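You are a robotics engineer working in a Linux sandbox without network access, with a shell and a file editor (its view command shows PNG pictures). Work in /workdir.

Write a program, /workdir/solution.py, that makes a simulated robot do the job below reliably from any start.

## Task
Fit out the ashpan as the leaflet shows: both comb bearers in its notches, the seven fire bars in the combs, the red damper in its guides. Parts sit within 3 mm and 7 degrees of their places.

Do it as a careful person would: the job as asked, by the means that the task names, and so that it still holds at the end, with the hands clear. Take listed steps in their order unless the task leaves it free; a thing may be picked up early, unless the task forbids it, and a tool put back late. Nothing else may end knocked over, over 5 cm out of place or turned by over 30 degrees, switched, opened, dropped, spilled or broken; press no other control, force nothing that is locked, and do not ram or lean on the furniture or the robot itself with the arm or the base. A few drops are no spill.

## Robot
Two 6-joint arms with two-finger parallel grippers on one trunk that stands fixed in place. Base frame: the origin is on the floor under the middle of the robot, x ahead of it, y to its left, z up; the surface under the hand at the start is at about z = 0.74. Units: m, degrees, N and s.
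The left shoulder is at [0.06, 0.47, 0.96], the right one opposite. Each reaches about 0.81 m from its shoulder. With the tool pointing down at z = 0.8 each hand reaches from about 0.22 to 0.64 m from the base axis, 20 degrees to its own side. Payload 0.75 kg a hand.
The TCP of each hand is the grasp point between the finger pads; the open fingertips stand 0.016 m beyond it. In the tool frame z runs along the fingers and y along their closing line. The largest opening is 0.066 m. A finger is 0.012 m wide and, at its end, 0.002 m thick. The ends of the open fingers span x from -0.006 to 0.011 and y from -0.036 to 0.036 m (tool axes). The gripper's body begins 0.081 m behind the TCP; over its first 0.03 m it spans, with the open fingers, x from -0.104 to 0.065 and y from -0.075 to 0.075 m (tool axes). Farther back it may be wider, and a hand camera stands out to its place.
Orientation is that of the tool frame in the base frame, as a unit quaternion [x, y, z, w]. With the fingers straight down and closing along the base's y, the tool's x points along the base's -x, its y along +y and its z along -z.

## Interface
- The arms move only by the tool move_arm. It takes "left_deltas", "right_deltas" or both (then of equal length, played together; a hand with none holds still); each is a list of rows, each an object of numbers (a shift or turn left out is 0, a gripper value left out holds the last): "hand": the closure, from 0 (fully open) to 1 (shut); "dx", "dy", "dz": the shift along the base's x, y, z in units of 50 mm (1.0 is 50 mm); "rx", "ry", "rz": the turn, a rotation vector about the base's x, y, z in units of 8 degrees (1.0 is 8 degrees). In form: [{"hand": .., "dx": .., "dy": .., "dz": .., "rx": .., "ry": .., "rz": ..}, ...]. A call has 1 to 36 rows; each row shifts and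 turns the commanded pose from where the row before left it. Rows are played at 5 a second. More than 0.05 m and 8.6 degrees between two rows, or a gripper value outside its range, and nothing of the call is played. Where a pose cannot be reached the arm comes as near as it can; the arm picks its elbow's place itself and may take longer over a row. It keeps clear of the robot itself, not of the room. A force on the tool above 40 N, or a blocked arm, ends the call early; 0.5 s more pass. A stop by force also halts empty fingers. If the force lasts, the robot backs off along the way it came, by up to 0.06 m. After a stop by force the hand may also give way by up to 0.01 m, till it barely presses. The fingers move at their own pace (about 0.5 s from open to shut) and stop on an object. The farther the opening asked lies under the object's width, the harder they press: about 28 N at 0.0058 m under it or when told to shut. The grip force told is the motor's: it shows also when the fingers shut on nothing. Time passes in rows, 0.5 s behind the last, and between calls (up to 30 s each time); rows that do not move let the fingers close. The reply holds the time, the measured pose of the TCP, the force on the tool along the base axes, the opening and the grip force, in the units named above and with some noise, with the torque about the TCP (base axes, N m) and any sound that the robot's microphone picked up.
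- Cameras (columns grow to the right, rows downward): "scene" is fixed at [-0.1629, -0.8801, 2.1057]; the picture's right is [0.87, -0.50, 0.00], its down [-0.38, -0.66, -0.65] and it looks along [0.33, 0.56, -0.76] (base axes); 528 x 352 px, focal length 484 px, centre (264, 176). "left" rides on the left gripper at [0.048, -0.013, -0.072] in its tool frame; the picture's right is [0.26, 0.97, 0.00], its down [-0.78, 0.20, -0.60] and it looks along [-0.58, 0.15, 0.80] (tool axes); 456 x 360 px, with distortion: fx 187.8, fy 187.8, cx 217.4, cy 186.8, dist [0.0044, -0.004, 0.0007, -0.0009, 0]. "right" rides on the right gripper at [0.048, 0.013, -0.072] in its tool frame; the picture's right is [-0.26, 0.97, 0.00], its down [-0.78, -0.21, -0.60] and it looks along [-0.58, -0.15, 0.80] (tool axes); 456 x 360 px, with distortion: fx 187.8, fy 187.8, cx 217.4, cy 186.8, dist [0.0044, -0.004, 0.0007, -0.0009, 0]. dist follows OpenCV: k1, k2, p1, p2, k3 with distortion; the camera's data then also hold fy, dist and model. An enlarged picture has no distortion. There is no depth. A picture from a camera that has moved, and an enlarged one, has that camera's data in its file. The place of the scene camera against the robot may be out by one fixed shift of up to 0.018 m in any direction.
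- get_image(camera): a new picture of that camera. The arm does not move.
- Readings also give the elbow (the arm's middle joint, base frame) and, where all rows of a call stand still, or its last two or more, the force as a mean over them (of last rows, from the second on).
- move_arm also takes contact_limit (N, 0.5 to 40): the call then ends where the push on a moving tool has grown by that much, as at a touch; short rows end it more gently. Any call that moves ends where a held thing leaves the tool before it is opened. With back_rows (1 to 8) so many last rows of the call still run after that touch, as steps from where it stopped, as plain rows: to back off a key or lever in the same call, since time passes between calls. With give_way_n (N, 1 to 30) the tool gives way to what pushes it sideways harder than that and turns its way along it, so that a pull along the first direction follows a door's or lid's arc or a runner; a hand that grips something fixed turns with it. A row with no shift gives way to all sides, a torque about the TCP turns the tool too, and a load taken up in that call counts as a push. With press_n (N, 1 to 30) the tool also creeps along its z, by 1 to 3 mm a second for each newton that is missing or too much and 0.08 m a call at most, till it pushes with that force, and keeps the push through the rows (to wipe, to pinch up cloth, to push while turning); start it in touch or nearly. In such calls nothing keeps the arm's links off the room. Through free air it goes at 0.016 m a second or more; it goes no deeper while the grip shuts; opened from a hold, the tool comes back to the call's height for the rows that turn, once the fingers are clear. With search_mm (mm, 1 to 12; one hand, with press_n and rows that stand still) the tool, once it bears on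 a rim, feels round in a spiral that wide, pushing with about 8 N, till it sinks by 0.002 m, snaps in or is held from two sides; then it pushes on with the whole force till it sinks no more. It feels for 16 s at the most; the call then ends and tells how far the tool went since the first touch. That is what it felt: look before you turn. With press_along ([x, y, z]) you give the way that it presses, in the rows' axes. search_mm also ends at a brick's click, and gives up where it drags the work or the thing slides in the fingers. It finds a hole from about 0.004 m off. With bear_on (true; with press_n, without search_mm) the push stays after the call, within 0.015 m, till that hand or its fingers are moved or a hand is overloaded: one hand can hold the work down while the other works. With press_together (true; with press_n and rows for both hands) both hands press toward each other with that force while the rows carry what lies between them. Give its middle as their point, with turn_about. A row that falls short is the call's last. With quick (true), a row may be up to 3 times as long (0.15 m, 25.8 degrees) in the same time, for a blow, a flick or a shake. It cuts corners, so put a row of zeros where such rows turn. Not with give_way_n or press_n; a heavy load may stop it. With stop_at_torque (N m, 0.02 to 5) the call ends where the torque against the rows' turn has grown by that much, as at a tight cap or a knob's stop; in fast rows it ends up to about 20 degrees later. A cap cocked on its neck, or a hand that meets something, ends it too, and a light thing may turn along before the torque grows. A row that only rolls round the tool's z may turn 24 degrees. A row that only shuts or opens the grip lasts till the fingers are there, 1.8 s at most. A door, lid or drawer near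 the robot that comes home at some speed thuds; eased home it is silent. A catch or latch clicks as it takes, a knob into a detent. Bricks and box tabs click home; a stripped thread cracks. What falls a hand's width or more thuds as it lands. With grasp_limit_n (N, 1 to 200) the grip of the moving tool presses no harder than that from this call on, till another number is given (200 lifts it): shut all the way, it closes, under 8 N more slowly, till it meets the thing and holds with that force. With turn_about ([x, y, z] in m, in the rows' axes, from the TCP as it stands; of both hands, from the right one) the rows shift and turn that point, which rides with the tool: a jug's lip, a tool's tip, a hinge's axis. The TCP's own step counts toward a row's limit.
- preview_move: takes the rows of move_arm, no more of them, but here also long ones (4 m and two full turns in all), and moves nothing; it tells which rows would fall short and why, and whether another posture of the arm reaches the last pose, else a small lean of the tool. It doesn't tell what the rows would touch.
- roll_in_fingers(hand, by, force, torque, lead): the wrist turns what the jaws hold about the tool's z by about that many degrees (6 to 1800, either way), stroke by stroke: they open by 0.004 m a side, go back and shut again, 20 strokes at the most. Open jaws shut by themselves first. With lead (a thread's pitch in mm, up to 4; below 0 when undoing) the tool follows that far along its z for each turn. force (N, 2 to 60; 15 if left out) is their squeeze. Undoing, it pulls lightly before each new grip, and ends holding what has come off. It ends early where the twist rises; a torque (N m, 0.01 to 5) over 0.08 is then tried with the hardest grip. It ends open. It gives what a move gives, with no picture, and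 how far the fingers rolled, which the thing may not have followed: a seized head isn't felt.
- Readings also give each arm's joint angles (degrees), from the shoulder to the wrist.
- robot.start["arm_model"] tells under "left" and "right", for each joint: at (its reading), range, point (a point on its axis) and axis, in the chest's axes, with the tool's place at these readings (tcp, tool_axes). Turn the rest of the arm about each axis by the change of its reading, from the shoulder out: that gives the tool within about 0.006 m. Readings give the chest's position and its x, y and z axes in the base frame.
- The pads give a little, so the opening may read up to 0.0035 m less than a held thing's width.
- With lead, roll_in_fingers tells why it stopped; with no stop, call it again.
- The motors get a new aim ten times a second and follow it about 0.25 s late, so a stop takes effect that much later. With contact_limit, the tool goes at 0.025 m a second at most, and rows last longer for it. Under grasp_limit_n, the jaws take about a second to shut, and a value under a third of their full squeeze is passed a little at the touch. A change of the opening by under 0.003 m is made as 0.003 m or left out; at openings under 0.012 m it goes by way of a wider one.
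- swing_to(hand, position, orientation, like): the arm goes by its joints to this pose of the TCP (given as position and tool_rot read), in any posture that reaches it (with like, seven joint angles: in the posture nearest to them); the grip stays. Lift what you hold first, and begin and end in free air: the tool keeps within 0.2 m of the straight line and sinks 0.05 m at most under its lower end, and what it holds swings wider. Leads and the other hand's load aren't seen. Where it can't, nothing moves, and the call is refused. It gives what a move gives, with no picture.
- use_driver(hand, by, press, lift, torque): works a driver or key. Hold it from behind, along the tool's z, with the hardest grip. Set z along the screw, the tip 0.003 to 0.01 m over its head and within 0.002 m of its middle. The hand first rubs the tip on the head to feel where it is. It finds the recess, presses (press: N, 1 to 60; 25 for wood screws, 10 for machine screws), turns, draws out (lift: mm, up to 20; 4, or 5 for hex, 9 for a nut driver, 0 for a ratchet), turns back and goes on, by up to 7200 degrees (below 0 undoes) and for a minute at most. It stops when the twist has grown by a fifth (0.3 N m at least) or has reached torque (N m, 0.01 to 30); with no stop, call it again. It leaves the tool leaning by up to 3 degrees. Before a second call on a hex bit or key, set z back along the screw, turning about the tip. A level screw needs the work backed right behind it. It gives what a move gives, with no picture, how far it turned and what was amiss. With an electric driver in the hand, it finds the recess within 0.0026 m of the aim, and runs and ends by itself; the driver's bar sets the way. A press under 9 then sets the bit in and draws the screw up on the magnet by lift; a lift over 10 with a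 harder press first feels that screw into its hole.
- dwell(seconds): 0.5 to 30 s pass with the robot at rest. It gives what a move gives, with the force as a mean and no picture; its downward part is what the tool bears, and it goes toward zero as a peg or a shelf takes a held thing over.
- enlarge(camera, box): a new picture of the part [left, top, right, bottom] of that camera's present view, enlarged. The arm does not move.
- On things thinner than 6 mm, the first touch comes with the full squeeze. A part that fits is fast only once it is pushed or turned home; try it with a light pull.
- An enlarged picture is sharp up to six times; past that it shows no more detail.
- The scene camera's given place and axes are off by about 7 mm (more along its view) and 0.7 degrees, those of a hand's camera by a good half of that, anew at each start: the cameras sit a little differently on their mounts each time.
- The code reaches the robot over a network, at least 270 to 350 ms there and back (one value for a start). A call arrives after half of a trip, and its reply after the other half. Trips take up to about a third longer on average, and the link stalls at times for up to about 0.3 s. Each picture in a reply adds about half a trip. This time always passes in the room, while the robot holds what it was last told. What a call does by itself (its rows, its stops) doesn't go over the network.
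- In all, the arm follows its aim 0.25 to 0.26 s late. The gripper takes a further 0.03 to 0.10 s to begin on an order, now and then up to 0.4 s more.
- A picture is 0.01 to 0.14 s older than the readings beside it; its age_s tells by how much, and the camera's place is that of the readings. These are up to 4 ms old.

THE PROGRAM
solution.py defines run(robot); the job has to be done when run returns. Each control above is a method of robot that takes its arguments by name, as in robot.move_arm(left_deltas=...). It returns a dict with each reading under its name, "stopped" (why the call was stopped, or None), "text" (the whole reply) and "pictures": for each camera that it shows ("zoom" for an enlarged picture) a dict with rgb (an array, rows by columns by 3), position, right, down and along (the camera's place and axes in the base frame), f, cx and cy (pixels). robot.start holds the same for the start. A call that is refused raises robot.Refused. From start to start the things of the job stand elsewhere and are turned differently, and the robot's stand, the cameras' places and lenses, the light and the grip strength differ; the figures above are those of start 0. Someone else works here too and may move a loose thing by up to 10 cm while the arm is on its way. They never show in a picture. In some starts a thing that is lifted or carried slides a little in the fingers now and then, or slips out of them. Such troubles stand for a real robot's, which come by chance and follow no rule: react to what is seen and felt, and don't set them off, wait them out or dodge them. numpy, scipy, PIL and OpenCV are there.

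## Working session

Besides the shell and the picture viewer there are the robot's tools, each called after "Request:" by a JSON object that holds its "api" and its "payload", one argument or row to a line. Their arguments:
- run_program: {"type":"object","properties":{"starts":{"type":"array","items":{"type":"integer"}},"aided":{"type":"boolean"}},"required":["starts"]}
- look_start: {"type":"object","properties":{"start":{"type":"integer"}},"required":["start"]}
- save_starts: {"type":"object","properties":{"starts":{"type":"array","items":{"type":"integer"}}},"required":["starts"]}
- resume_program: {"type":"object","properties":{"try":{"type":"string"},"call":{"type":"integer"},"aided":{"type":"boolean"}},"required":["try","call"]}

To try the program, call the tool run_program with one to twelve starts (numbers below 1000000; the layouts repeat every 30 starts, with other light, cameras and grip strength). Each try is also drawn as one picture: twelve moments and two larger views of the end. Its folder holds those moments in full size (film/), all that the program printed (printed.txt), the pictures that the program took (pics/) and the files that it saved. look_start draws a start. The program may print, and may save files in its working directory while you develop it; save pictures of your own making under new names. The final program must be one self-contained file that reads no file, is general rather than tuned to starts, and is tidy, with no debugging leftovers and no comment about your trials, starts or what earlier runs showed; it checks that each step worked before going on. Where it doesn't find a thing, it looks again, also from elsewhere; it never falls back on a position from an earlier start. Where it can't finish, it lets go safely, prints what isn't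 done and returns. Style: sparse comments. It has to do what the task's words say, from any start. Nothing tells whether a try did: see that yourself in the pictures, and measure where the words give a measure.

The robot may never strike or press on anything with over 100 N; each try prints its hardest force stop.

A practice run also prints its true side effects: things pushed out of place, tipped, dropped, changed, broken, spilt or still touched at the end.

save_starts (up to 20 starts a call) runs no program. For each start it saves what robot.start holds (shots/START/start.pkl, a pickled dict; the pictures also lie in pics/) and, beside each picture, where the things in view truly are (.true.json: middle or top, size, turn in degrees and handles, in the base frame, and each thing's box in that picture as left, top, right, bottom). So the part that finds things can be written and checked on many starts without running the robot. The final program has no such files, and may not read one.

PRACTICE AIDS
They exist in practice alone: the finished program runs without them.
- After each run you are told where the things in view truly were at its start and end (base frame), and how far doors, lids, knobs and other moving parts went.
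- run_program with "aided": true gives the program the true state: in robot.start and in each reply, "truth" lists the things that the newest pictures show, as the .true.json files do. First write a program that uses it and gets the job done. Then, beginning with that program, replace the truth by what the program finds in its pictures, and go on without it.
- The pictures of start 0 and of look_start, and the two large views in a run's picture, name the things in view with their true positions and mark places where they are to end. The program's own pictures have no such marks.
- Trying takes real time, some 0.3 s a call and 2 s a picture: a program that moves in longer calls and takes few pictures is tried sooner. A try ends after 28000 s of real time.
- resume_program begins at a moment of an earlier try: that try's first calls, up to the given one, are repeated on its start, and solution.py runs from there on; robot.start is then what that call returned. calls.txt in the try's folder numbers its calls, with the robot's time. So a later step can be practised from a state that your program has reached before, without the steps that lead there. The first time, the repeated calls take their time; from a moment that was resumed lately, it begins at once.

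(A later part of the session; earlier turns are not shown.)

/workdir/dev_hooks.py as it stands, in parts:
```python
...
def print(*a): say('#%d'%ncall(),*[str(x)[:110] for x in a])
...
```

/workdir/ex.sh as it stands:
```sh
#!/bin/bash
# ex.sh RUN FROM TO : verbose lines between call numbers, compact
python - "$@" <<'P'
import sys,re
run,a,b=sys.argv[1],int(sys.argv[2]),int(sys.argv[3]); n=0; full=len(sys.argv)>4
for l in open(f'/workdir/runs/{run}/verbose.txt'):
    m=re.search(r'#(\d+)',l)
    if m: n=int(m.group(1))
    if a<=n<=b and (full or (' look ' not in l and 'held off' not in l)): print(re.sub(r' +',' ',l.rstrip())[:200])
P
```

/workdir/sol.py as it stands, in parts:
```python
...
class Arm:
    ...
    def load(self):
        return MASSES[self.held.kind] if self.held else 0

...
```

```bash
cd /workdir && cat lib/j_job.py; cat dev_hooks.py devlog.py
```

```text
# ---------------------------------------------------------------- handling parts

class Handler:
    """The steps of taking and placing a part; each is checked, and a failed check is a Setback."""

    def __init__(self, rig, scout, planner):
        self.rig, self.scout, self.planner, self.pan = rig, scout, planner, scout.pan

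    def confirm(self, pictures, thing, looseness):
        """Make sure that the pictures bear out a thing, if need be by letting it lie further off."""
        if support(pictures, thing, 40) < ENOUGH[thing.kind]:
            thing.loosen(looseness)
            for picture in pictures:
                self.rig.study(picture, [thing])
            if support(pictures, thing, 40) < ENOUGH[thing.kind]:
                raise Setback(f'a {thing.kind} is not where it was expected')

    def approach(self, arm, thing, T, gap):
        """Take the open hand to a pose above a thing, and measure the thing from there."""
        if not self.rig.holder(thing):
            self.scout.park(self.rig.other(arm))
        self.rig.set_gap(arm, max(gap, 0.03))
        self.rig.go(arm, arm.solve(T))
        free = np.ones(6) if thing.kind not in FIXTURES else np.array([1, 1, 0, 0, 0, 1])
        thing.loosen(spread((1.5, 1.5, 0.3), (1, 0.3, 1)) * free)
        self.confirm([self.scout.look(arm)], thing, spread((4, 4, 2), (6, 2, 3)) * free)

    def shut_on(self, arm, part, grip, gap):
        rig = self.rig
        self.approach(arm, part, grip.tool(part.pose(), HOVER), gap)
        if gap < 0.03:
            rig.set_gap(arm, gap)
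        for height in (0.02, 0):
            for _ in range(3):
                goal = grip.tool(part.pose(), height)
                rig.reach(arm, goal, free=height > 0)
                miss = step_between(goal, arm.tool.pose())[:3]
                if miss @ grip.outward(part.pose()) > 5 * MM:
                    raise Setback(f'the fingers do not get down beside a {part.kind}')
                if abs(miss @ goal[:3, 1]) < 1.2 * MM and np.linalg.norm(miss) < (4 if height else 2) * MM:
                    break
        rig.set_gap(arm, 0)
        if not max(grip.tilted(0).width - 4 * MM, MM) < arm.gap < grip.width + 2.5 * MM:
            raise Setback(f'the fingers did not shut on a {part.kind}')

    def pull_pan(self, arm, grip, goal):
        rig, pan = self.rig, self.pan
        self.shut_on(arm, pan, grip, grip.width + 0.012)
        moved = rig.slide(arm, goal @ invert(pan.pose()) @ arm.tool.pose())
        pan.reset(None, upright(moved @ pan.pose(), TABLE), spread((4, 4, 0.3), (0.1, 0.1, 4)))
        rig.set_gap(arm, grip.width + 0.012)
        rig.reach(arm, raised(arm.tool.pose(), HOVER), pace=0.02)

    def drag(self, arm, part, touch, shift):
        """Slide a part under the shut fingertips; the soft arm presses by being sent a little too low."""
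        rig = self.rig
        self.approach(arm, part, raised(part.pose() @ touch, HOVER), 0)
        rig.set_gap(arm, 0)
        rig.reach(arm, raised(part.pose() @ touch, 0.01))
        pressed = raised(part.pose() @ touch, -9 * MM)
        rig.reach(arm, pressed, pace=0.006, free=False)
        rig.slide(arm, pose(shift) @ pressed)
        part.reset(None, pose(shift) @ part.pose(), spread(3, (6, 2, 4)))
        rig.reach(arm, raised(arm.tool.pose(), HOVER))

    def take(self, arm, part, grip, gap):
        rig, giver, straight = self.rig, self.rig.holder(part), grip.tilted(0)
        self.shut_on(arm, part, grip, gap)
        off = step_between(invert(grip.local), invert(arm.tool.pose()) @ part.pose())
        part.reset(arm.tool, pose(off[:3] * (1, 0, 1)) @ invert(straight.local), spread((1, 0.4, 1), (2, 2, 0.7)))
        arm.held, arm.grip = part, straight
        if giver:
            self.let_go(giver, arm.tool)
        else:
            rig.reach(arm, raised(arm.tool.pose(), HOVER))
        self.check_load(arm)

    def let_go(self, arm, parent):
        part, arm.held = arm.held, None
        part.attach(parent)
        self.rig.set_gap(arm, max(arm.gap + 6 * MM, 12.5 * MM))
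        self.rig.reach(arm, pose(arm.grip.outward(part.pose()) * HOVER) @ arm.tool.pose(), pace=0.02)

    def both_views(self, arm, watcher, part):
        return ([self.scout.look(watcher, part.middle())] if watcher else []) + [self.scout.look(arm)]

    def check_load(self, arm, watcher=None):
        """Measure how the part lies in the fingers, since it may slide or swing there."""
        part = arm.held
        part.loosen(spread((1.2, 0.1, 1.5), (0.5, 2, 0.2)), adjoint(arm.grip.pinch))
        pictures = self.both_views(arm, watcher, part)
        if any(support([picture], part, 60) < ENOUGH[part.kind] for picture in pictures):
            self.find_swing(arm, pictures)
        self.confirm(pictures, part, spread((4, 1, 4), (4, 5, 2)))
        arm.grip = arm.grip.moved(invert(part.local))
        return pictures

    def find_swing(self, arm, pictures):
        """Try the held part at all angles about the line through the pads, and keep the best."""
        part, pinch, options = arm.held, arm.grip.pinch, []
        before = part.local
        part.loosen(spread((2, 0.2, 2), (1.5, 3, 0.5)), adjoint(pinch))
        for angle in np.arange(-12, 13) * 6 * DEG:
            part.local = before @ pinch @ pose(turn=(0, angle, 0)) @ invert(pinch)
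            for picture in pictures:
                self.rig.study(picture, [part], trial=True)
            values, counts = np.array([picture.support.get(part, (0, 0)) for picture in pictures]).T
            options.append(((values - 0.4) @ counts ** 0.5 - 2 * abs(angle), part.local))
        part.local = max(options, key=lambda option: option[0])[1]
        for picture in pictures:
            self.rig.study(picture, [part])

    def pass_on(self, giver, seat):
        """Get the part into a better grip: by way of the table where it stands there, else from hand to hand."""
        rig, part, puts = self.rig, giver.held, self.planner.puts(seat)
        depot = self.planner.depot(giver, giver.grip, part, puts)
        relay = self.planner.relay(giver, giver.grip, part.kind, puts) if depot is None else None
        if relay is None:
            return self.set_down(giver, depot)
        meeting, grip = relay
        self.scout.park(rig.other(giver))
        rig.go(giver, giver.solve(meeting @ invert(part.local)))
        self.check_load(giver)
        self.take(rig.other(giver), part, grip, grip.width + 0.012)

    def lower(self, arm, T, free):
        """Bring the held part to a pose, straight."""
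        goal = T @ invert(arm.held.local)
        if not arm.allows(arm.solve(goal), -5 * DEG):
            raise Setback(f'the {arm.held.kind} has shifted too far in the fingers')
        self.rig.reach(arm, goal, free=free)
        if arm.tool.pose()[2, 3] > goal[2, 3] + 9 * MM:
            raise Setback(f'something is in the way of the {arm.held.kind}')

    def hover(self, arm, above, T):
        """Hold the part above the pose T, with the other hand's camera on it where that can be."""
        rig, part = self.rig, arm.held
        self.scout.park(rig.other(arm))
        rig.go(arm, arm.solve(above @ invert(part.local)))
        return self.scout.watch(rig.other(arm), T, part.shape)

    def put(self, arm, seat, local):
        part = arm.held
        watcher = self.hover(arm, self.pan.pose() @ seat.hover @ local, self.pan.pose() @ seat.stops[0] @ local)
        self.pan.loosen(spread((1, 1, 0), (0, 0, 0.5)))
        self.confirm(self.check_load(arm, watcher), self.pan, spread((5, 5, 0), (0, 0, 3)))
        for stop in seat.stops:
            for _ in range(4):
                self.lower(arm, self.pan.pose() @ stop @ local, stop is seat.stops[0])
                self.check_load(arm, watcher)
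                miss = step_between(self.pan.pose() @ stop @ local, part.pose())
                if (np.abs(miss[:3] @ part.pose()[:3, :3]) < np.array([1.8, 1.2, 2.5]) * MM).all() and (np.abs(miss[3:]) < 2.5 * DEG).all():
                    break
        for _ in range(3):
            self.lower(arm, raised(self.pan.pose() @ local, MM), False)
            self.check_load(arm, watcher)
            if seat.holds(part, 5 * MM):
                break
        else:
            raise Setback(f'{seat.name} does not go down into its place')
        self.let_go(arm, self.pan)
        part.reset(self.pan, local, spread(1.5, (3, 1, 1)))
        self.rig.set_gap(arm, 0.04)
        self.confirm(self.both_views(arm, watcher, part), part, spread(4, (6, 3, 3)))
        if not seat.holds(part):
            raise Setback(f'{seat.name} does not sit right')

    def set_down(self, arm, T=None):
        """Stand the held part on the table, at T if that is given."""
        T = self.planner.depot(arm, arm.grip, arm.held) if T is None else T
        if T is None:
            return self.lay_down(arm)
        self.check_load(arm, self.hover(arm, raised(T, HOVER), raised(T, HOVER)))
        for height in (0.012, 0):
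            self.lower(arm, raised(T, height), height > 0)
        self.let_go(arm, None)

    def lay_down(self, arm):
        """Lower the hand to a bare patch and let go; a part that hangs askew is turned back as its low end touches."""
        rig, grip = self.rig, arm.grip.tilted(0)
        T = self.planner.depot(arm, grip, arm.held)
        if T is None:
            raise Setback(f'there is no room to lay a {arm.held.kind} down')
        self.scout.park(rig.other(arm))
        rig.go(arm, arm.solve(grip.tool(T, 2 * HOVER)))
        with contextlib.suppress(Setback):
            rig.reach(arm, grip.tool(T, 2 * MM), free=False)
        if arm.held:
            arm.held.local = invert(grip.local)
            self.let_go(arm, None)

    def back_off(self, arm):
        """After a setback: note a lost part, and draw the hand out of the work."""
        rig = self.rig
        if arm.lost_load():
            arm.held.attach(None)
            arm.held.known, arm.held = False, None
        if rig.room(arm, arm.joints.q) < 0.015:
            if arm.held is None and arm.gap < 0.05:
                rig.set_gap(arm, max(arm.gap + 5 * MM, 12.5 * MM))
            way = np.array([0, 0, 1]) if arm.held else unit(np.array([0, 0, 0.5]) - arm.tool.pose()[:3, 2])
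            rig.reach(arm, pose(way * HOVER) @ arm.tool.pose(), free=False)


# ---------------------------------------------------------------- the job

class Job:
    MOST_SETBACKS, MOST_IN_A_ROW = 25, 8

    def __init__(self, robot):
        self.rig = Rig(robot)
        self.scout = Scout(self.rig)
        self.planner = Planner(self.rig, self.scout.pan)
        self.handler = Handler(self.rig, self.scout, self.planner)
        self.calibrated, self.spot, self.surveys = False, None, 0

    def seated(self, part):
        return not self.rig.holder(part) and any(seat.holds(part) for seat in self.scout.seats)

    def open_seats(self):
        parts = [part for part in self.rig.known() if not self.rig.holder(part)]
        return [seat for seat in self.scout.seats if not any(map(seat.holds, parts))]

    def survey(self):
        self.surveys += 1
        return self.scout.survey((0, 25, -25)[(self.surveys - 1) % 3])

    def take_stock(self):
        """Find everything at the start; after a setback, find again what may have moved."""
        rig, scout = self.rig, self.scout
        for arm in sorted(rig.arms, key=lambda arm: not arm.lost_load()):
            if arm.lost_load():
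                self.spot = np.r_[arm.held.middle()[:2], TABLE + 0.03]
            self.handler.back_off(arm)
        if not self.calibrated:
            pictures, self.calibrated = scout.calibrate(self.survey()), True
            return scout.search(pictures)
        near = [t for t in rig.known() if np.linalg.norm((t.middle() - self.spot)[:2]) < 0.12 and not rig.holder(t)]
        for thing in near:
            thing.loosen(spread((1.5, 1.5, 0), (0, 0, 0.7)) if thing.kind in FIXTURES else spread(1, (2, 0.7, 0.7)))
        pictures = scout.circle(self.spot, 0.25)
        for thing in near:
            thing.known = thing.kind in FIXTURES or self.seated(thing) or support(pictures, thing, 200) > ENOUGH[thing.kind] + 0.25
        scout.review(pictures, rig.known())
        scout.search(pictures, (1500, 800))
        if scout.missing():
            pictures += self.survey()
            scout.review(pictures, rig.known())
            scout.search(pictures)

    def strays(self):
        """Parts that lie loose in or on the pan."""
        return [part for part in self.rig.known() if part.kind not in FIXTURES and self.scout.in_pan(part)
                and not self.seated(part) and not self.rig.holder(part)]

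    def fetch(self, seat):
        """Take a part for the seat, or a stray one off the pan; if none can be gripped, slide one clear."""
        parts, puts = self.strays(), self.planner.puts(seat)
        if not puts:
            raise Setback(f'no hand reaches the place of {seat.name}')
        if not parts:
            parts = [part for part in self.rig.known() if part.kind == seat.kind and not self.seated(part)]
            if not parts:
                raise Setback(f'no {seat.kind} is in sight')
            parts = self.planner.rank(parts, [s for s in self.open_seats() if s.kind == seat.kind])
        for part in parts:
            self.spot, plan = part.middle(), self.planner.pick(part, puts if part.kind == seat.kind else None)
            if plan:
                return self.handler.take(plan[0], part, *plan[1:])
        for part in parts:
            self.spot, plan = part.middle(), self.planner.rescue(part, puts if part.kind == seat.kind else None)
            if plan:
                self.handler.drag(plan[0], part, *plan[1:])
                self.spot = part.middle()
                return self.take_stock()
        raise Setback(f'no grip takes a {seat.kind} to its seat')

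    def draw_in(self):
        """Slide the pan a little nearer where some of its seats are out of reach."""
        for _ in range(2):
            if not self.scout.pan.known:
                raise Setback('the ashpan is not in sight')
            plan = self.open_seats() and not any(arm.held for arm in self.rig.arms) and self.planner.pull(self.open_seats())
            if not plan:
                return
            self.spot = self.scout.pan.middle()
            self.handler.pull_pan(*plan)
            self.take_stock()

    def fit(self, seat):
        for _ in range(8):
            arm = next((arm for arm in self.rig.arms if arm.held), None)
            if arm is None:
                self.fetch(seat)
            elif arm.held.kind != seat.kind or self.strays():
                self.handler.set_down(arm)
            else:
                local = self.planner.put(arm, arm.grip, seat)[1]
                if local is not None:
                    self.spot = self.scout.pan.middle()
                    return self.handler.put(arm, seat, local)
                self.handler.pass_on(arm, seat)
        raise Setback(f'no hand can seat {seat.name}')

    def inspect(self):
        scout = self.scout
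        parts = [part for part in self.rig.known() if self.seated(part)]
        for part in parts:
            part.loosen(spread(1, (1.5, 0.5, 0.5)))
        scout.review(scout.circle(scout.pan.middle(), 0.25), parts)
        if self.open_seats():
            raise Setback(f'{self.open_seats()[0].name} is not in its place')

    def work(self):
        in_a_row = 0
        for _ in range(self.MOST_SETBACKS):
            try:
                self.take_stock()
                self.draw_in()
                while self.open_seats():
                    self.fit(self.open_seats()[0])
                    in_a_row = self.planner.variety = 0
                return self.inspect()
            except (Setback, self.rig.robot.Refused) as setback:
                print('Looking again:', setback)
                in_a_row += 1
                self.planner.variety = in_a_row - 1
                if in_a_row == self.MOST_IN_A_ROW:
                    return

    def finish(self):
        """Let go of whatever is held, take the hands away and tell what is left undone."""
        for arm in self.rig.arms:
            try:
                self.handler.back_off(arm)
                if arm.held:
                    self.handler.lay_down(arm)
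                self.scout.park(arm)
            except (Setback, self.rig.robot.Refused) as setback:
                print(f'The {arm.side} hand stays where it is:', setback)
        left = [seat.name for seat in self.open_seats()]
        print('Not done: ' + ', '.join(left) if left else 'All parts are in their places.')


def run(robot):
    job = Job(robot)
    try:
        job.work()
    finally:
        job.finish()

import builtins, time, resource
Job.MOST_SETBACKS=4
VERB=open('verbose.txt','w')
def say(*a):
    builtins.print(*a); builtins.print('!!',*a,file=VERB,flush=True)
def note(*a,**k): builtins.print(*a,file=VERB,flush=True)
STATE={'job':None}
def ncall(): return len(STATE['job'].rig.robot.log)-1
def print(*a): say('#%d'%ncall(),*[str(x)[:110] for x in a])
def draw(pic,rig,scale=1.3):
    im=cv2.resize((pic.rgb*np.where(pic.free,1,.75)[:,:,None]).astype(np.uint8),None,fx=scale,fy=scale,interpolation=cv2.INTER_CUBIC)
    now,pic.arm.joints.q=pic.arm.joints.q,pic.q
    for t in rig.things:
        if t.known:
            e=rig.edges(pic,t); col=(0,255,0) if pic.support.get(t,(0,))[0]>=ENOUGH[t.kind] else (255,0,255)
            for u in pic.project(apply(invert(pic.arm.camera.pose())@t.pose(),e.points))*scale: im[int(u[1]),int(u[0])]=col
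    pic.arm.joints.q=now
    return im
def name_of(t): return t.kind[:3]+str(STATE['job'].rig.things.index(t))
def hook(cls,name,after,before=None):
    f=getattr(cls,name)
    def g(self,*a,**k):
        if before: before(self,*a,**k)
        out=f(self,*a,**k)
        if after: after(self,out,*a,**k)
        return out
    setattr(cls,name,g)
hook(Job,'__init__',lambda j,o,r: STATE.update(job=j))
def keep(pic,rig):
    NOTES.append(('look',pic.n,cv2.imencode('.jpg',draw(pic,rig)[:,:,::-1],[1,90])[1].tobytes(),[(t.kind,t.pose(),t.known) for t in rig.things]))
hook(Rig,'snap',lambda r,pic,*a: setattr(pic,'n',ncall()))
def held_note(tag):
    for h in STATE['job'].rig.arms:
        if h.held:
            g=h.grip.tilted(0)
            note('      held %s'%tag,step_between(np.eye(4),invert(g.pinch)@g.local@h.held.local@g.pinch)/spread(1,1),'doubt',h.held.doubt(h.tool)/spread(1,1))
def after_look(sc,pic,arm,*a,**k):
    if sc.rig.known(): keep(pic,sc.rig)
    note('  #%d look'%pic.n,arm.side[0]+'z'*(pic.zoom-1),' '.join('%s:%.2f'%(name_of(t),s[0]) for t,s in pic.support.items()))
hook(Scout,'look',after_look)
def rpy(T): return Rotation.from_matrix(T[:3,:3]).as_euler('xyz',degrees=True).round()
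def after_adopt(sc,new,finder,kinds,least):
    for t in new: note('  adopt',least,name_of(t),(t.middle()/MM).round(),rpy(t.pose()))
hook(Scout,'adopt',after_adopt)
def after_search(sc,o,pics,*a):
    note('  searched; missing',[t.kind for t in sc.missing()],'cpu %.0f'%time.process_time(),'mem',resource.getrusage(0).ru_maxrss//1000)
    for p in pics[1:24:2]: keep(p,sc.rig)
hook(Scout,'search',after_search)
def before_review(sc,pics,things):
    note('  review',' '.join('%s:%.2f'%(name_of(t),support(pics,t,200)) for t in things))
hook(Scout,'review',None,before_review)
def after_reach(rig,o,arm,goal,*a,**k):
    r=rig.robot.log[-1][2]; note('  #%d reach'%ncall(),arm.side[0],'z %.1f'%((goal[2,3]-TABLE)/MM),'miss',step_between(goal,arm.tool.pose())[:3]/MM,'F',np.array(r[arm.side+'_contact_force']),'gap %.1f'%(arm.gap/MM))
hook(Rig,'reach',after_reach)
def after_gap(rig,out,arm,gap):
    r=rig.robot.log[-1][2]; note('  #%d gap'%ncall(),arm.side[0],'%.1f -> %.1f'%(gap/MM,arm.gap/MM),r[arm.side+'_grasp_force'],'t',r['time'])
hook(Rig,'set_gap',after_gap)
def gname(g):
    k,face,o,l,y=g.recipe; t=np.degrees(np.arcsin((invert(g.tilted(0).pinch)@g.pinch)[2,1]))
    return 'r%.0f%s o%.0f l%.0f'%(g.roll/DEG,"'"*face.cost,o,l)+(' t%.0f'%t if abs(t)>1 else '')
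hook(Handler,'take',None,lambda h,arm,part,grip,gap: note('TAKE #%d'%ncall(),name_of(part),arm.side,gname(grip),'gap %.0f'%(gap/MM),(part.middle()/MM).round(),rpy(part.pose())))
def seat_err(p,seat): return min((step_between(np.eye(4),invert(seat.pan.pose()@l@pose(p.shape.middle))@p.pose()@pose(p.shape.middle))/spread(1,1) for l in seat.locals),key=lambda v:np.abs(v[3:]).sum())
def before_put(h,arm,seat,local): STATE['put']=arm.held,seat; note('PUT #%d'%ncall(),seat.name,arm.side)
def after_put(h,out,arm,seat,local):
    p=STATE.pop('put')[0]; note('  SEATED',seat.name,seat_err(p,seat),'doubt',p.doubt(seat.pan)/spread(1,1))
hook(Handler,'put',after_put,before_put)
def after_load(h,o,arm,*a):
    held_note('')
    if 'put' in STATE: note('      to seat',seat_err(*STATE['put']))
hook(Handler,'check_load',after_load)
hook(Handler,'find_swing',lambda h,o,arm,pics: note('      swing found',[round(p.support.get(arm.held,(0,))[0],2) for p in pics]))
for nm in ('pass_on','set_down','lay_down','back_off'):
    hook(Handler,nm,None,lambda h,arm,*a,nm=nm: (nm!='back_off' or STATE['job'].calibrated) and (STATE.pop('put',None),note(nm.upper(),'#%d'%ncall(),arm.side)))
hook(Scout,'watch',lambda sc,o,arm,T,shape: note('  watch',o and (unit(apply(T,shape.middle)-arm.camera.pose()[:3,3])@T[:3,:3],round(np.linalg.norm(apply(T,shape.middle)-arm.camera.pose()[:3,3]),2))))
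def after_finish(job,o):
    for seat in job.scout.seats:
        e=[seat_err(p,seat) for p in job.rig.known() if p.kind==seat.kind]
        if e: note('FINAL',seat.name,min(e,key=lambda v:np.abs(v[:3]).sum()))
    note('cpu %.0f'%time.process_time(),'mem',resource.getrusage(0).ru_maxrss//1000)
hook(Job,'finish',after_finish)
hook(Handler,'pull_pan',lambda h,o,arm,grip,goal: note('  pulled; off goal',step_between(goal,h.pan.pose())/spread(1,1)),
     lambda h,arm,grip,goal: say('PULL #%d'%ncall(),arm.side,gname(grip),(step_between(h.pan.pose(),goal)/spread(1,1))[[0,1,5]]))
hook(Handler,'drag',None,lambda h,arm,part,touch,shift: say('DRAG #%d'%ncall(),name_of(part),arm.side,(part.middle()/MM).round(),rpy(part.pose()),'at',(apply(touch,TIP)/MM).round(),'by',(shift/MM).round()))
hook(Job,'take_stock',lambda j,o: note('  stock',' '.join('%s %s %s'%(name_of(t),(t.middle()/MM).round(),rpy(t.pose())) for t in j.rig.known() if j.spot is not None and not j.seated(t) and np.linalg.norm((t.middle()-j.spot)[:2])<.1)))
import os,re
START=int((re.findall(r'start(\d+)',os.getcwd()) or [-1])[-1]); note('cwd',os.getcwd())
if 100<=START<400:
    Job.MOST_SETBACKS=12
    DICE=np.random.default_rng(START); DROPPED=[]
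    def sabotage(h,o,arm,part,grip,gap):
        if part not in DROPPED and len(DROPPED)<5 and part.middle()[2]<TABLE+.12 and DICE.random()<{'bar':.5,'bearer':.7,'damper':1}[part.kind] and (part.kind!='bar' or len(DROPPED)<4):
            DROPPED.append(part); T=arm.tool.pose()
            off=np.r_[DICE.normal(size=2)*(4,3.5)*MM,-DICE.uniform(0,.015)]; turn=DICE.normal(size=3)*(4,5,1.5)*DEG
            say('DROP #%d'%ncall(),name_of(part),(off/MM).round(),(turn/DEG).round())
            h.rig.reach(arm,pose(T[:3,3]+off,turn)@pose(-T[:3,3])@T)
            h.rig.play(arm,[{'hand':1-(arm.gap+.008)/WIDEST},{},{},{},{'hand':1},{},{}])
    hook(Handler,'take',sabotage)


import pickle, time, traceback, os
np.set_printoptions(precision=2, suppress=True, linewidth=200)
STREAM = open('stream.pkl', 'wb')
class Notes:
    def append(s, n): pickle.dump(('note', n), STREAM); STREAM.flush()
NOTES = Notes()
class Spy:
    def __init__(s, robot):
        s.r, s.start, s.Refused, s.log = robot, robot.start, robot.Refused, []
        s.keep(('start', {}, robot.start))
    def keep(s, e):
        pickle.dump(('log', e), STREAM); STREAM.flush()
        s.log.append((e[0], None, {k: v for k, v in e[2].items() if k not in ('pictures', 'text')} if isinstance(e[2], dict) else e[2]))
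    def __getattr__(s, name):
        def call(**k):
            try: out = getattr(s.r, name)(**k)
            except s.r.Refused as e:
                s.keep((name, k, ('refused', str(e)))); print('REFUSED', name, e); raise
            keep = dict(out)
            if out.get('pictures'):
                keep['pictures'] = {c: {**p, 'rgb': cv2.imencode('.png', p['rgb'], [cv2.IMWRITE_PNG_COMPRESSION, 1])[1].tobytes()} for c, p in out['pictures'].items()}
            s.keep((name, k, keep)); return out
        return call
_run = run
def run(robot):
    try: _run(Spy(robot))
    except Exception: traceback.print_exc()
```

```bash
cd /workdir && ls runs | tail -12; for r in runs/022*; do echo == $r; grep -v '^ ' $r/printed.txt | cut -c1-170 | head -30; done
```

```text
021_start14
021_start15
021_start21
021_start3
022_start11
022_start121
022_start125
022_start127
022_start132
022_start18
022_start25
022_start8
== runs/022_start11
#368 All parts are in their places.
== runs/022_start121
DROP #86 bea3 [-2.  1. -9.] [6. 3. 1.]
#88 Looking again: a part has slipped from the fingers
DROP #116 bea4 [  9.  -1. -12.] [ 3. -8. -1.]
#118 Looking again: a part has slipped from the fingers
DROP #346 bar9 [  4.  -0. -10.] [-2. -8. -1.]
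#348 Looking again: a part has slipped from the fingers
DROP #474 dam12 [ 3. -3. -9.] [-2.  0.  0.]
#476 Looking again: a part has slipped from the fingers
#531 Looking again: damper does not sit right
#574 All parts are in their places.
== runs/022_start125
DROP #113 bea4 [-1. -1. -2.] [-2. -3. -2.]
#115 Looking again: a part has slipped from the fingers
DRAG #127 bea4 right [ 345. -237.  773.] [ 64.   0. 180.] at [-20.   4. -11.] by [48.  2.  0.]
DROP #196 bar11 [ -4.  -7. -11.] [-5.  2. -0.]
#198 Looking again: a part has slipped from the fingers
DROP #220 bar10 [ -1.   0. -10.] [-1. -0.  2.]
#222 Looking again: a part has slipped from the fingers
DROP #244 bar5 [-5.  3. -0.] [ 2. -9. -2.]
#246 Looking again: a part has slipped from the fingers
DROP #467 dam12 [ -1.   6. -11.] [1. 4. 1.]
#469 Looking again: a part has slipped from the fingers
#537 All parts are in their places.
== runs/022_start127
DROP #87 bea4 [ -7.   2. -14.] [-7.  8.  2.]
#89 Looking again: a part has slipped from the fingers
#189 Looking again: no bearer is in sight
#265 Looking again: no bearer is in sight
DRAG #339 bea4 right [ 391. -238.  770.] [ 57.  -2. 176.] at [ 20.   4. -10.] by [-40.   5.   0.]
DROP #423 bar10 [-3.  2. -3.] [-1.  4.  0.]
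#425 Looking again: a part has slipped from the fingers
DROP #479 bar11 [-5.  3. -5.] [-0.  6.  2.]
#481 Looking again: a part has slipped from the fingers
DROP #566 bar8 [ -4.   3. -12.] [ 3.  3. -1.]
#568 Looking again: a part has slipped from the fingers
#628 Looking again: a move was stopped: stopped in row 5 (left hand): the held thing left the tool; the commanded pose is now the 
DROP #743 dam12 [ -4.  -6. -10.] [4. 2. 2.]
#745 Looking again: a part has slipped from the fingers
#813 Looking again: no damper is in sight
#878 Looking again: no damper is in sight
#943 Looking again: no damper is in sight
#1008 Looking again: no damper is in sight
#1009 Not done: damper
== runs/022_start132
DROP #86 bea3 [  1.  -6. -13.] [ 5. -6.  1.]
#88 Looking again: a part has slipped from the fingers
#108 Looking again: a move was stopped: stopped in row 5 (right hand): the held thing left the tool; the commanded pose is now the
#152 Looking again: a move was stopped: stopped in row 5 (right hand): the held thing left the tool; the commanded pose is now the
DRAG #164 bea3 right [ 408. -200.  773.] [-90.   0.   3.] at [ -0.  -4. -12.] by [ -7. -14.   0.]
DRAG #186 bea3 right [ 409. -205.  772.] [  58.   -0. -180.] at [-20.   4. -10.] by [64.  4.  0.]
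DROP #288 bar10 [-7. -2. -3.] [ -2. -10.  -2.]
#290 Looking again: a part has slipped from the fingers
DROP #341 bar11 [ -6.  -0. -11.] [ 5.  2. -0.]
#343 Looking again: a part has slipped from the fingers
DROP #390 bar9 [ 0. -1. -3.] [ 2. -2. -1.]
#392 Looking again: a part has slipped from the fingers
#413 Looking again: a move was stopped: stopped in row 5 (left hand): the held thing left the tool; the commanded pose is now the 
DRAG #506 bar9 left [445. 337. 744.] [-77.  -0. -61.] at [-20.  -4. -13.] by [-54.  98.   0.]
#572 Looking again: something is in the way of the bar
#593 Looking again: a bar is not where it was expected
#655 Looking again: the fingers do not get down beside a damper
#672 Looking again: the fingers do not get down beside a damper
#693 Looking again: the fingers do not get down beside a damper
#696 Not done: damper
== runs/022_start18
PULL #62 left r0 o-48 l28 [-43.  12.  24.]
#197 Looking again: a move was stopped: stopped in row 6 (left hand): the held thing left the tool; the commanded pose is now the 
#426 Looking again: damper does not sit right
#457 All parts are in their places.
== runs/022_start25
DRAG #286 bar5 right [ 378. -121.  744.] [-83.  -0.   1.] at [-60.  -4. -13.] by [-48.   2.   0.]
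DRAG #320 bar5 right [ 359. -116.  744.] [ 82.   0. 179.] at [ 20.   5. -13.] by [-32.   2.   0.]
#367 Looking again: a bar is not where it was expected
#437 Looking again: a bar is not where it was expected
#456 Looking again: a move was stopped: stopped in row 13 (right hand): the held thing left the tool; the commanded pose is now th
#487 Looking again: a move was stopped: stopped in row 7 (right hand): the held thing left the tool; the commanded pose is now the
#489 Not done: fire bar 7, damper
== runs/022_start8
PULL #65 left r0 o36 l15 [-43.   0.  -6.]
PULL #87 left r0 o24 l28 [-2.97 -7.57 -2.65]
#283 Looking again: a move was stopped: stopped in row 5 (left hand): the held thing left the tool; the commanded pose is now the 
#363 Looking again: a move was stopped: stopped in row 5 (left hand): the held thing left the tool; the commanded pose is now the 
#434 Looking again: a move was stopped: stopped in row 7 (left hand): the held thing left the tool; the commanded pose is now the 
#461 Looking again: the fingers do not get down beside a bar
#464 Not done: fire bar 7, damper
```

```bash
cd /workdir && ./ex.sh 022_start132 630 700 1
```

```text
 #630 reach l z 78.8 miss [ 0.23 0.65 -3.69] F [ 1.9 -5. -3.9] gap 11.3
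 #631 look rz pan0:0.87 bea4:0.83 bar11:0.98 bea3:0.87 bar10:0.98 bar7:0.98 bar8:0.99 bar5:0.98 bar6:0.95 rac1:0.71 bar9:0.93
 #632 look l pan0:0.89 bar11:0.98 bar10:1.00 bea3:0.84 bar8:0.71 bar7:1.00 rac2:0.46 dam12:0.73 bar9:0.82
 held [ 0.33 0.08 -0.67 -6.11 0.19 -0.06] doubt [0.19 0.11 0.21 0.22 0.15 0.1 ]
 to seat [0.32 0.49 8.42 0.1 0.1 0.18]
 #633 reach l z 78.9 miss [ 0.03 0.27 -2.05] F [ 1.3 -3.2 -4.6] gap 11.3
 #634 look rz pan0:0.88 bar11:1.00 bea4:0.83 bar10:0.98 bea3:0.82 bar8:0.98 bar7:0.99 bar5:0.99 bar6:0.95 rac1:0.71 bar9:0.92
 #635 look l pan0:0.89 bar11:0.99 bar10:1.00 bea3:0.79 bar8:0.78 bar7:1.00 rac2:0.51 dam12:0.69 bar9:0.80
 held [ 0.47 0.09 -0.74 -6.19 0.17 -0.1 ] doubt [0.19 0.11 0.21 0.22 0.15 0.1 ]
 to seat [-0.22 0.05 9.87 0.14 0.2 0.08]
 #636 reach l z 67.9 miss [ 1.2 -1.53 5.8 ] F [-1.6 2.7 1.8] gap 11.3
 #637 look rz pan0:0.87 bar11:0.98 bar10:0.97 bea3:0.90 bea4:0.82 bar8:0.99 bar7:0.98 bar5:0.99 bar6:0.94 rac1:0.68 bar9:0.89
 #638 look l pan0:0.82 bar11:1.00 bar10:1.00 bar8:0.73 bar7:1.00 rac2:0.51 dam12:0.70 bar9:0.76
 held [ 0.79 0.06 -0.73 -6.4 -3.24 0.31] doubt [0.19 0.11 0.21 0.22 0.16 0.1 ]
 to seat [-0.62 -1.83 5.14 -0.4 3.28 0.45]
 #639 reach l z 67.6 miss [ 1.99 -1.89 5.17] F [-0.1 0.6 2.4] gap 11.6
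 #640 look rz pan0:0.88 bar11:0.98 bar10:0.98 bea3:0.94 bar8:0.99 bea4:0.75 bar7:0.99 bar5:0.98 bar6:0.95 rac1:0.71 bar9:0.83
 #641 look l pan0:0.82 bar11:1.00 bar10:1.00 bea3:0.56 bar8:0.77 bar7:1.00 rac2:0.50 dam12:0.74 bar9:0.74
 held [ 0.39 -0.03 -0.33 -5.37 -7.01 0.8 ] doubt [0.19 0.11 0.22 0.22 0.16 0.11]
 to seat [ 1.05 -2.38 4.78 -1.7 3.7 0.51]
 #642 reach l z 66.7 miss [ 0.22 -0.39 2.08] F [ 0. 3.2 -1.2] gap 11.3
 #643 look rz pan0:0.88 bar11:0.98 bar10:0.97 bea3:0.94 bar8:0.99 bar7:0.99 bea4:0.76 bar5:0.99 rac1:0.72 bar6:0.96 bar9:0.83
 #644 look l pan0:0.89 bar11:1.00 bar10:0.95 bea3:0.53 bar8:0.75 bar7:1.00 rac2:0.53 dam12:0.77 bar9:0.74
 held [ 0.29 0.1 0.04 -6.63 -8.68 0.45] doubt [0.19 0.11 0.22 0.26 0.16 0.1 ]
 to seat [-0.21 -0.35 2.41 0.86 1.9 -0.01]
 #645 gap l 17.3 -> 17.3 0.0 t 1177.6
 #646 reach l z 130.1 miss [-0.13 -1.34 3.55] F [ 0.2 -0.4 -2. ] gap 17.3
 #647 gap l 40.0 -> 40.2 0.0 t 1180.6
 #648 look rz pan0:0.88 bar11:0.96 bar10:0.97 bea3:0.94 bar8:0.97 bar7:0.99 bea4:0.76 bar5:0.99 rac1:0.71 bar6:0.96 bar9:0.92
 #649 look l pan0:0.64 bar11:0.93 bar10:0.94 bea3:0.54 bar8:0.66 bar7:0.91 bea4:0.55 bar5:0.72 rac2:0.52 bar6:0.94 dam12:0.64 bar9:0.87
 SEATED fire bar 7 [-0.15 0.15 0.31 0.44 -0.08 -0.39] doubt [0.17 0.16 0.19 0.35 0.14 0.12]
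TAKE #649 dam12 right r0 o0 l15 gap 15 [ 406. -277. 782.] [-0. -0. 1.]
 #651 gap r 30.0 -> 30.2 0.0 t 1188.9
 #653 look r pan0:1.00 rac2:0.60 dam12:0.91
 #654 gap r 15.0 -> 15.4 0.0 t 1195.7
 #655 reach r z 98.6 miss [-6.1 -4.92 13.61] F [-2.3 -1. 0. ] gap 15.4
!! #655 Looking again: the fingers do not get down beside a damper
BACK_OFF #655 left
BACK_OFF #655 right
 #657 gap l 66.0 -> 65.9 0.1 t 1201.7
 #658 gap r 66.0 -> 65.9 0.1 t 1203.1
 #660 look r pan0:0.83 bar11:0.92 bar10:0.93 bar8:0.89 bar7:0.83 bar5:0.25 rac1:0.53 bar6:0.68 bar9:0.84 rac2:0.68 dam12:0.74
 #661 look rz pan0:0.90 bar11:0.96 bar10:0.96 bea3:0.72 bar8:0.95 bar7:0.98 bar5:1.00 bar6:0.95 bar9:0.96 rac2:0.54 dam12:0.87
 #663 look r pan0:0.85 bar11:0.97 bar10:0.93 bea3:0.74 bar8:0.93 bar7:0.89 bar5:0.92 bar9:0.93 rac2:0.57 dam12:0.63
 #664 look rz rac2:0.66 dam12:0.70
 #666 look r rac2:0.55 dam12:0.65
 #667 look rz rac2:0.48 dam12:0.76
 review pan0:0.87 rac1:nan rac2:0.58 bea3:nan bea4:nan bar5:nan bar6:nan bar7:nan bar8:nan bar9:0.92 bar10:nan bar11:0.96 dam12:0.74
 searched; missing [] cpu 194 mem 474
 stock rac2 [ 406. -212. 754.] [-0. -0. 0.] dam12 [ 406. -277. 782.] [ 1. -1. 0.]
TAKE #667 dam12 right r0 o0 l15 gap 15 [ 406. -277. 782.] [ 1. -1. 0.]
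 #668 gap r 30.0 -> 30.0 0.1 t 1217.9
 #670 look r pan0:1.00 rac2:0.60 dam12:0.86
 #671 gap r 15.0 -> 15.1 0.1 t 1223.0
 #672 reach r z 99.1 miss [-3.21 -6.1 5.97] F [-3.1 -1.6 0.2] gap 15.1
!! #672 Looking again: the fingers do not get down beside a damper
BACK_OFF #672 left
BACK_OFF #672 right
 #673 gap r 20.1 -> 20.0 0.0 t 1226.4
 #674 reach r z 164.8 miss [-1.65 -6.82 4.87] F [-0.3 0. -1.2] gap 20.0
 #676 gap r 66.0 -> 65.9 0.1 t 1232.2
 #678 look r pan0:0.84 bar11:0.92 bar10:0.93 bar8:0.89 bar7:0.89 bar5:0.45 rac1:0.57 bar6:0.70 bar9:0.83 rac2:0.68 dam12:0.75
 #679 look rz pan0:0.90 bar11:0.96 bar10:0.95 bea3:0.77 bar8:0.96 bar7:1.00 bar5:1.00 bar6:0.97 bar9:0.94 rac2:0.61 dam12:0.87
 #681 look r pan0:0.86 bar11:0.97 bar10:0.92 bea3:0.77 bar8:0.91 bar7:0.93 bar9:0.92 rac2:0.54 dam12:0.77
 #682 look rz rac2:0.66 dam12:0.62
 #684 look r rac2:0.52 dam12:0.68
 #685 look rz rac2:0.52 dam12:0.73
 review pan0:0.88 rac1:nan rac2:0.60 bea3:nan bea4:nan bar5:nan bar6:nan bar7:nan bar8:nan bar9:0.91 bar10:nan bar11:0.96 dam12:0.74
 searched; missing [] cpu 195 mem 474
 stock rac2 [ 406. -212. 754.] [-0. -0. 1.] dam12 [ 407. -277. 782.] [ 1. -1. 0.]
TAKE #685 dam12 right r0 o-8 l15 gap 15 [ 407. -277. 782.] [ 1. -1. 0.]
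 #686 gap r 30.0 -> 30.0 0.1 t 1247.0
 #688 look r pan0:0.98 rac2:0.51 dam12:0.92
 #689 gap r 15.0 -> 15.1 0.1 t 1252.3
 #690 reach r z 99.9 miss [-7.25 -5.16 0.87] F [-1.8 -1. 0.4] gap 15.1
 #691 reach r z 99.9 miss [-4.71 -8.17 0.8 ] F [-2.6 -1.2 -0.1] gap 15.1
 #692 reach r z 99.9 miss [-6.24 -9.26 -0.87] F [-4.2 -0.8 0.2] gap 15.1
 #693 reach r z 79.9 miss [-5.12 -6.62 11.71] F [-8.6 -2.4 20.8] gap 14.9
!! #693 Looking again: the fingers do not get down beside a damper
BACK_OFF #693 left
BACK_OFF #693 right
 #694 gap r 19.9 -> 19.2 0.0 t 1260.3
 #695 reach r z 151.1 miss [-2.11 -6.7 -0.95] F [-0.3 0.4 -1.3] gap 20.0
!! #696 Not done: damper
FINAL comb bearer 1 [-0.83 -0.27 0.86 -0.15 0.05 -0.3 ]
FINAL comb bearer 2 [-0.44 -0.3 0.82 -1.11 -0.12 -0.32]
FINAL fire bar 1 [ 1.66 0.54 0.25 0.43 -0.1 -0.51]
FINAL fire bar 2 [-1.45 -1.02 0.3 -2.32 0.12 -0.57]
FINAL fire bar 3 [ 0.3 -0.24 0.34 0.24 0.07 -0.53]
FINAL fire bar 4 [ 1.09 -0.45 0.31 0.37 0.05 -0.56]
FINAL fire bar 5 [-0.09 -0.56 0.3 -0.87 0.07 -0.61]
FINAL fire bar 6 [-0.28 0.66 0.24 0.48 -0.04 -0.55]
FINAL fire bar 7 [-0.15 0.15 0.23 0.64 -0.15 -0.37]
FINAL damper [269.14 79.83 5.15 0.36 -1. 79.93]
cpu 195 mem 474
```

```bash
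cd /workdir && ./ex.sh 022_start18 395 460; ./ex.sh 022_start121 490 560
```

```text
 SEATED fire bar 7 [-0.39 -0.09 0.04 -0.85 -0.13 0.08] doubt [0.2 0.17 0.22 0.86 0.18 0.14]
TAKE #395 dam12 right r0 o0 l28 gap 15 [ 443. -277. 782.] [ -1. -0. 179.]
 #397 gap r 30.0 -> 30.1 0.0 t 741.1
 #400 gap r 15.0 -> 15.2 0.1 t 746.7
 #401 reach r z 97.5 miss [-1.12 0.08 0.66] F [-0.4 -0.2 0.8] gap 15.2
 #402 reach r z 77.5 miss [-0.4 0.35 -0.1 ] F [-0.4 -0.6 0.6] gap 15.2
 #403 gap r 0.0 -> 2.3 32.9 t 751.4
 #404 reach r z 137.0 miss [-0.98 -0.98 -1.91] F [-0.5 -0.5 -3.1] gap 2.3
 held [ 0.23 -0.16 -0.09 -0.11 1.03 0.04] doubt [0.3 0.22 1.4 0.21 0.65 0.24]
PUT #405 damper right
 watch (array([ 0.1 , -0.8 , -0.59]), np.float64(0.32))
 held [-0.37 0.1 0.71 0.1 0.02 0.24] doubt [0.23 0.14 0.36 0.2 0.2 0.16]
 to seat [ 0.45 -0.05 82.47 -0.47 0.58 -0.13]
 #410 reach r z 115.6 miss [0.63 1.24 1.9 ] F [-0.1 0.5 -0.6] gap 2.3
 held [-0.02 0.14 0.87 0.15 0.17 0.3 ] doubt [0.19 0.13 0.33 0.18 0.2 0.15]
 to seat [ 1.16 -2.47 44.84 -0.16 -0.55 -0.25]
 #413 reach r z 115.5 miss [-0. 0.27 -0.26] F [-5.4 -5.9 -0.5] gap 2.3
 held [-0.22 0.16 0.6 0.1 0.09 0.19] doubt [0.23 0.13 0.36 0.19 0.25 0.18]
 to seat [ 0.74 0.72 42.84 -0.43 -0.2 0.01]
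 #416 reach r z 102.8 miss [ 0.18 -0.18 0.05] F [ 0.1 0.3 -0.5] gap 2.3
 held [0.28 0.14 1.47 0.11 0.84 0.09] doubt [0.17 0.13 0.39 0.19 0.26 0.18]
 to seat [ 0.16 -0.44 31.07 -0.24 -1.03 -0.01]
 #419 reach r z 73.0 miss [0.19 0.29 0.44] F [-4.8 -3.5 -0.8] gap 2.3
 held [ 0.22 0.16 0.42 -0.31 -0.37 -0.1 ] doubt [0.17 0.13 0.35 0.21 0.32 0.18]
 to seat [ 0.1 0.08 0.8 0.25 0.81 -0.3 ]
 #422 gap r 12.5 -> 12.2 0.1 t 778.9
 #423 reach r z 134.4 miss [ 0.5 -0.21 -0.75] F [ 0.8 0.5 -2.1] gap 12.2
 #424 gap r 40.0 -> 40.3 0.0 t 782.1
!! #426 Looking again: damper does not sit right
BACK_OFF #426 left
BACK_OFF #426 right
 #428 gap l 66.0 -> 66.0 0.0 t 791.3
 #436 gap r 66.0 -> 66.0 0.0 t 804.1
 review pan0:0.81 rac1:0.62 rac2:0.66 bea3:0.64 bea4:0.57 bar5:0.93 bar6:0.83 bar7:0.90 bar8:0.94 bar9:0.92 bar10:0.86 bar11:0.91 dam12:0.73
 searched; missing [] cpu 89 mem 411
 stock pan0 [535. -1. 765.] [-0. -0. 27.]
 review bea3:0.63 bea4:0.58 bar5:0.92 bar6:0.84 bar7:0.90 bar8:0.93 bar9:0.93 bar10:0.85 bar11:0.91 dam12:0.71
BACK_OFF #456 left
BACK_OFF #456 right
!! #457 All parts are in their places.
FINAL comb bearer 1 [-0.98 -0.69 0.3 -0.27 -0.15 0.04]
FINAL comb bearer 2 [-0.95 0.2 0.45 1.77 -0.09 0.01]
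FINAL fire bar 1 [ 0.25 0.25 -0.07 6.52 -0.05 -0.11]
FINAL fire bar 2 [-0.98 1.45 0.11 -0.12 0.13 -0.15]
FINAL fire bar 3 [ 1.07 -1.4 0.08 0.16 -0.06 -0.08]
FINAL fire bar 4 [ 0.79 1.43 0.12 -0.4 0.14 0.05]
FINAL fire bar 5 [ 0.82 -1.54 0.03 0.66 0.01 -0. ]
FINAL fire bar 6 [-0.99 0.98 -0.1 -1.58 0.02 -0.03]
FINAL fire bar 7 [-0.49 -0.16 -0.23 -3.54 0.05 -0.03]
FINAL damper [ 0.2 -0.15 -0.82 0.89 -0.41 0.06]
cpu 91 mem 411
 #490 gap r 56.0 -> 56.0 0.1 t 910.6
 #493 reach r z 60.2 miss [-0.01 0.11 0.07] F [0.3 0.9 0.4] gap 56.0
 #494 reach r z 40.8 miss [-0.26 -0.15 -0.07] F [0.5 0.9 1.4] gap 56.0
 #495 gap r 0.0 -> 43.6 24.8 t 920.4
 #496 reach r z 100.5 miss [ 0.22 -0.51 -1.58] F [ 0.2 0.4 -3.8] gap 43.6
 held [ 0.56 -0.05 0.57 0.76 -0.01 0.31] doubt [0.19 0.38 0.17 0.41 0.14 0.24]
PASS_ON #497 right
 held [ 0.41 -0.05 0.8 0.86 0.13 0.21] doubt [0.18 0.35 0.13 0.35 0.12 0.24]
TAKE #499 dam12 left r0 o8 l0 gap 15 [413. -22. 907.] [-45. -0. 30.]
 #500 gap l 30.0 -> 30.1 0.0 t 928.1
 #503 gap l 15.0 -> 14.9 0.1 t 935.0
 #504 reach l z 207.8 miss [0.26 1.19 1.02] F [-2.9 1.9 -0.1] gap 14.9
 #505 reach l z 194.0 miss [0.87 0.66 1.36] F [-2.5 1.8 0.6] gap 14.9
 #506 gap l 0.0 -> 2.5 25.0 t 939.8
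 #507 gap r 49.4 -> 49.3 0.0 t 941.0
 #508 reach r z 209.5 miss [-1.24 0.87 -0.27] F [ 1.2 0.5 -1.9] gap 49.3
 held [ 0.55 -0.29 -2.8 0.16 -0.8 -0.13] doubt [0.31 0.19 0.92 0.18 0.46 0.21]
PUT #509 damper left
 watch (array([ 0.42, -0.68, -0.59]), np.float64(0.32))
 held [ 0.42 -0.16 -2.38 0.66 -0.85 0.09] doubt [0.24 0.16 0.41 0.3 0.26 0.18]
 to seat [-0.66 -0.92 81.45 -0.68 0.23 0.07]
 #515 reach l z 121.2 miss [ 0.69 0.63 -0. ] F [-0.5 -0.4 -0.3] gap 2.3
 held [ 0.42 -0.12 -2.49 0.5 -0.7 0.2 ] doubt [0.23 0.14 0.34 0.15 0.22 0.15]
 to seat [ 0.29 1.98 43.1 -0.1 0.23 0.26]
 #518 reach l z 121.4 miss [ 0.11 0.89 -0.61] F [-2.4 3.3 -1.7] gap 2.3
 held [ 0.35 -0.08 -2.35 0.35 -0.67 0.25] doubt [0.22 0.13 0.35 0.23 0.26 0.16]
 to seat [ 0.62 -1.11 42.49 0.14 0.07 -0.02]
 #521 reach l z 108.2 miss [-0.64 0.66 -0.86] F [ 0.8 -0.2 -0.5] gap 2.3
 held [ 0.34 -0.04 -2.7 0.41 -0.7 0.36] doubt [0.26 0.14 0.31 0.15 0.25 0.16]
 to seat [ 0.51 0.26 28.78 -0.22 0.09 0.06]
 #524 reach l z 79.6 miss [-0.26 -0.21 0.26] F [-0.4 -0.7 -0.1] gap 2.3
 held [ 0. -0.11 -3.34 0.87 -0.72 0.37] doubt [0.29 0.14 0.33 0.15 0.31 0.17]
 to seat [ 0.07 -0.34 0.67 -0.73 0.23 -0.08]
 #527 gap l 12.5 -> 12.4 0.1 t 968.8
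 #528 reach l z 139.2 miss [ 0.47 -0.19 -1.75] F [ 0.3 -0.5 -1.1] gap 12.4
 #529 gap l 40.0 -> 40.3 0.1 t 971.9
!! #531 Looking again: damper does not sit right
BACK_OFF #531 left
BACK_OFF #531 right
 #533 gap l 66.0 -> 66.1 0.0 t 978.1
 #544 gap r 66.0 -> 66.1 0.0 t 996.5
 review pan0:0.73 rac1:0.67 rac2:0.56 bea3:0.52 bea4:0.57 bar5:0.86 bar6:0.80 bar7:0.84 bar8:0.88 bar9:0.85 bar10:0.84 bar11:0.84 dam12:0.68
 searched; missing [] cpu 183 mem 479
 stock pan0 [360. 0. 765.] [ 0. 0. -84.]
```

```bash
cd /workdir && python - <<'P'
import pickle,numpy as np
np.set_printoptions(precision=2,suppress=True,linewidth=200)
log,N=pickle.load(open('runs/022_start132/log.pkl','rb'))
for i in list(range(650,657))+list(range(668,675))+list(range(686,697)):
    n,k,r=log[i]
    print(i,n,{a:(len(b) if isinstance(b,list) else b) for a,b in k.items()}, r['right_joint angles'], r['right_position'], r['stopped'])
    t=r['text']
    if n=='move_arm':
        print('    ',[l for l in t.split('\n') if not l.startswith(('left','right','chest','time'))][:4])
P
```

```text
650 move_arm {'left_deltas': 24} [21.2, 31.8, 0.0, 81.1, 50.5, 82.7, -109.3] [0.4328, -0.1607, 0.9409] None
     []
651 move_arm {'right_deltas': 1} [21.3, 31.8, 0.0, 81.1, 50.5, 82.8, -109.4] [0.4325, -0.1608, 0.941] None
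     []
652 move_arm {'right_deltas': 21} [29.0, 17.1, 0.0, 101.6, 2.9, 67.9, 30.2] [0.3929, -0.2747, 0.8871] None
     []Traceback (most recent call last):
  File "<stdin>", line 6, in <module>
KeyError: 'right_joint angles'
```

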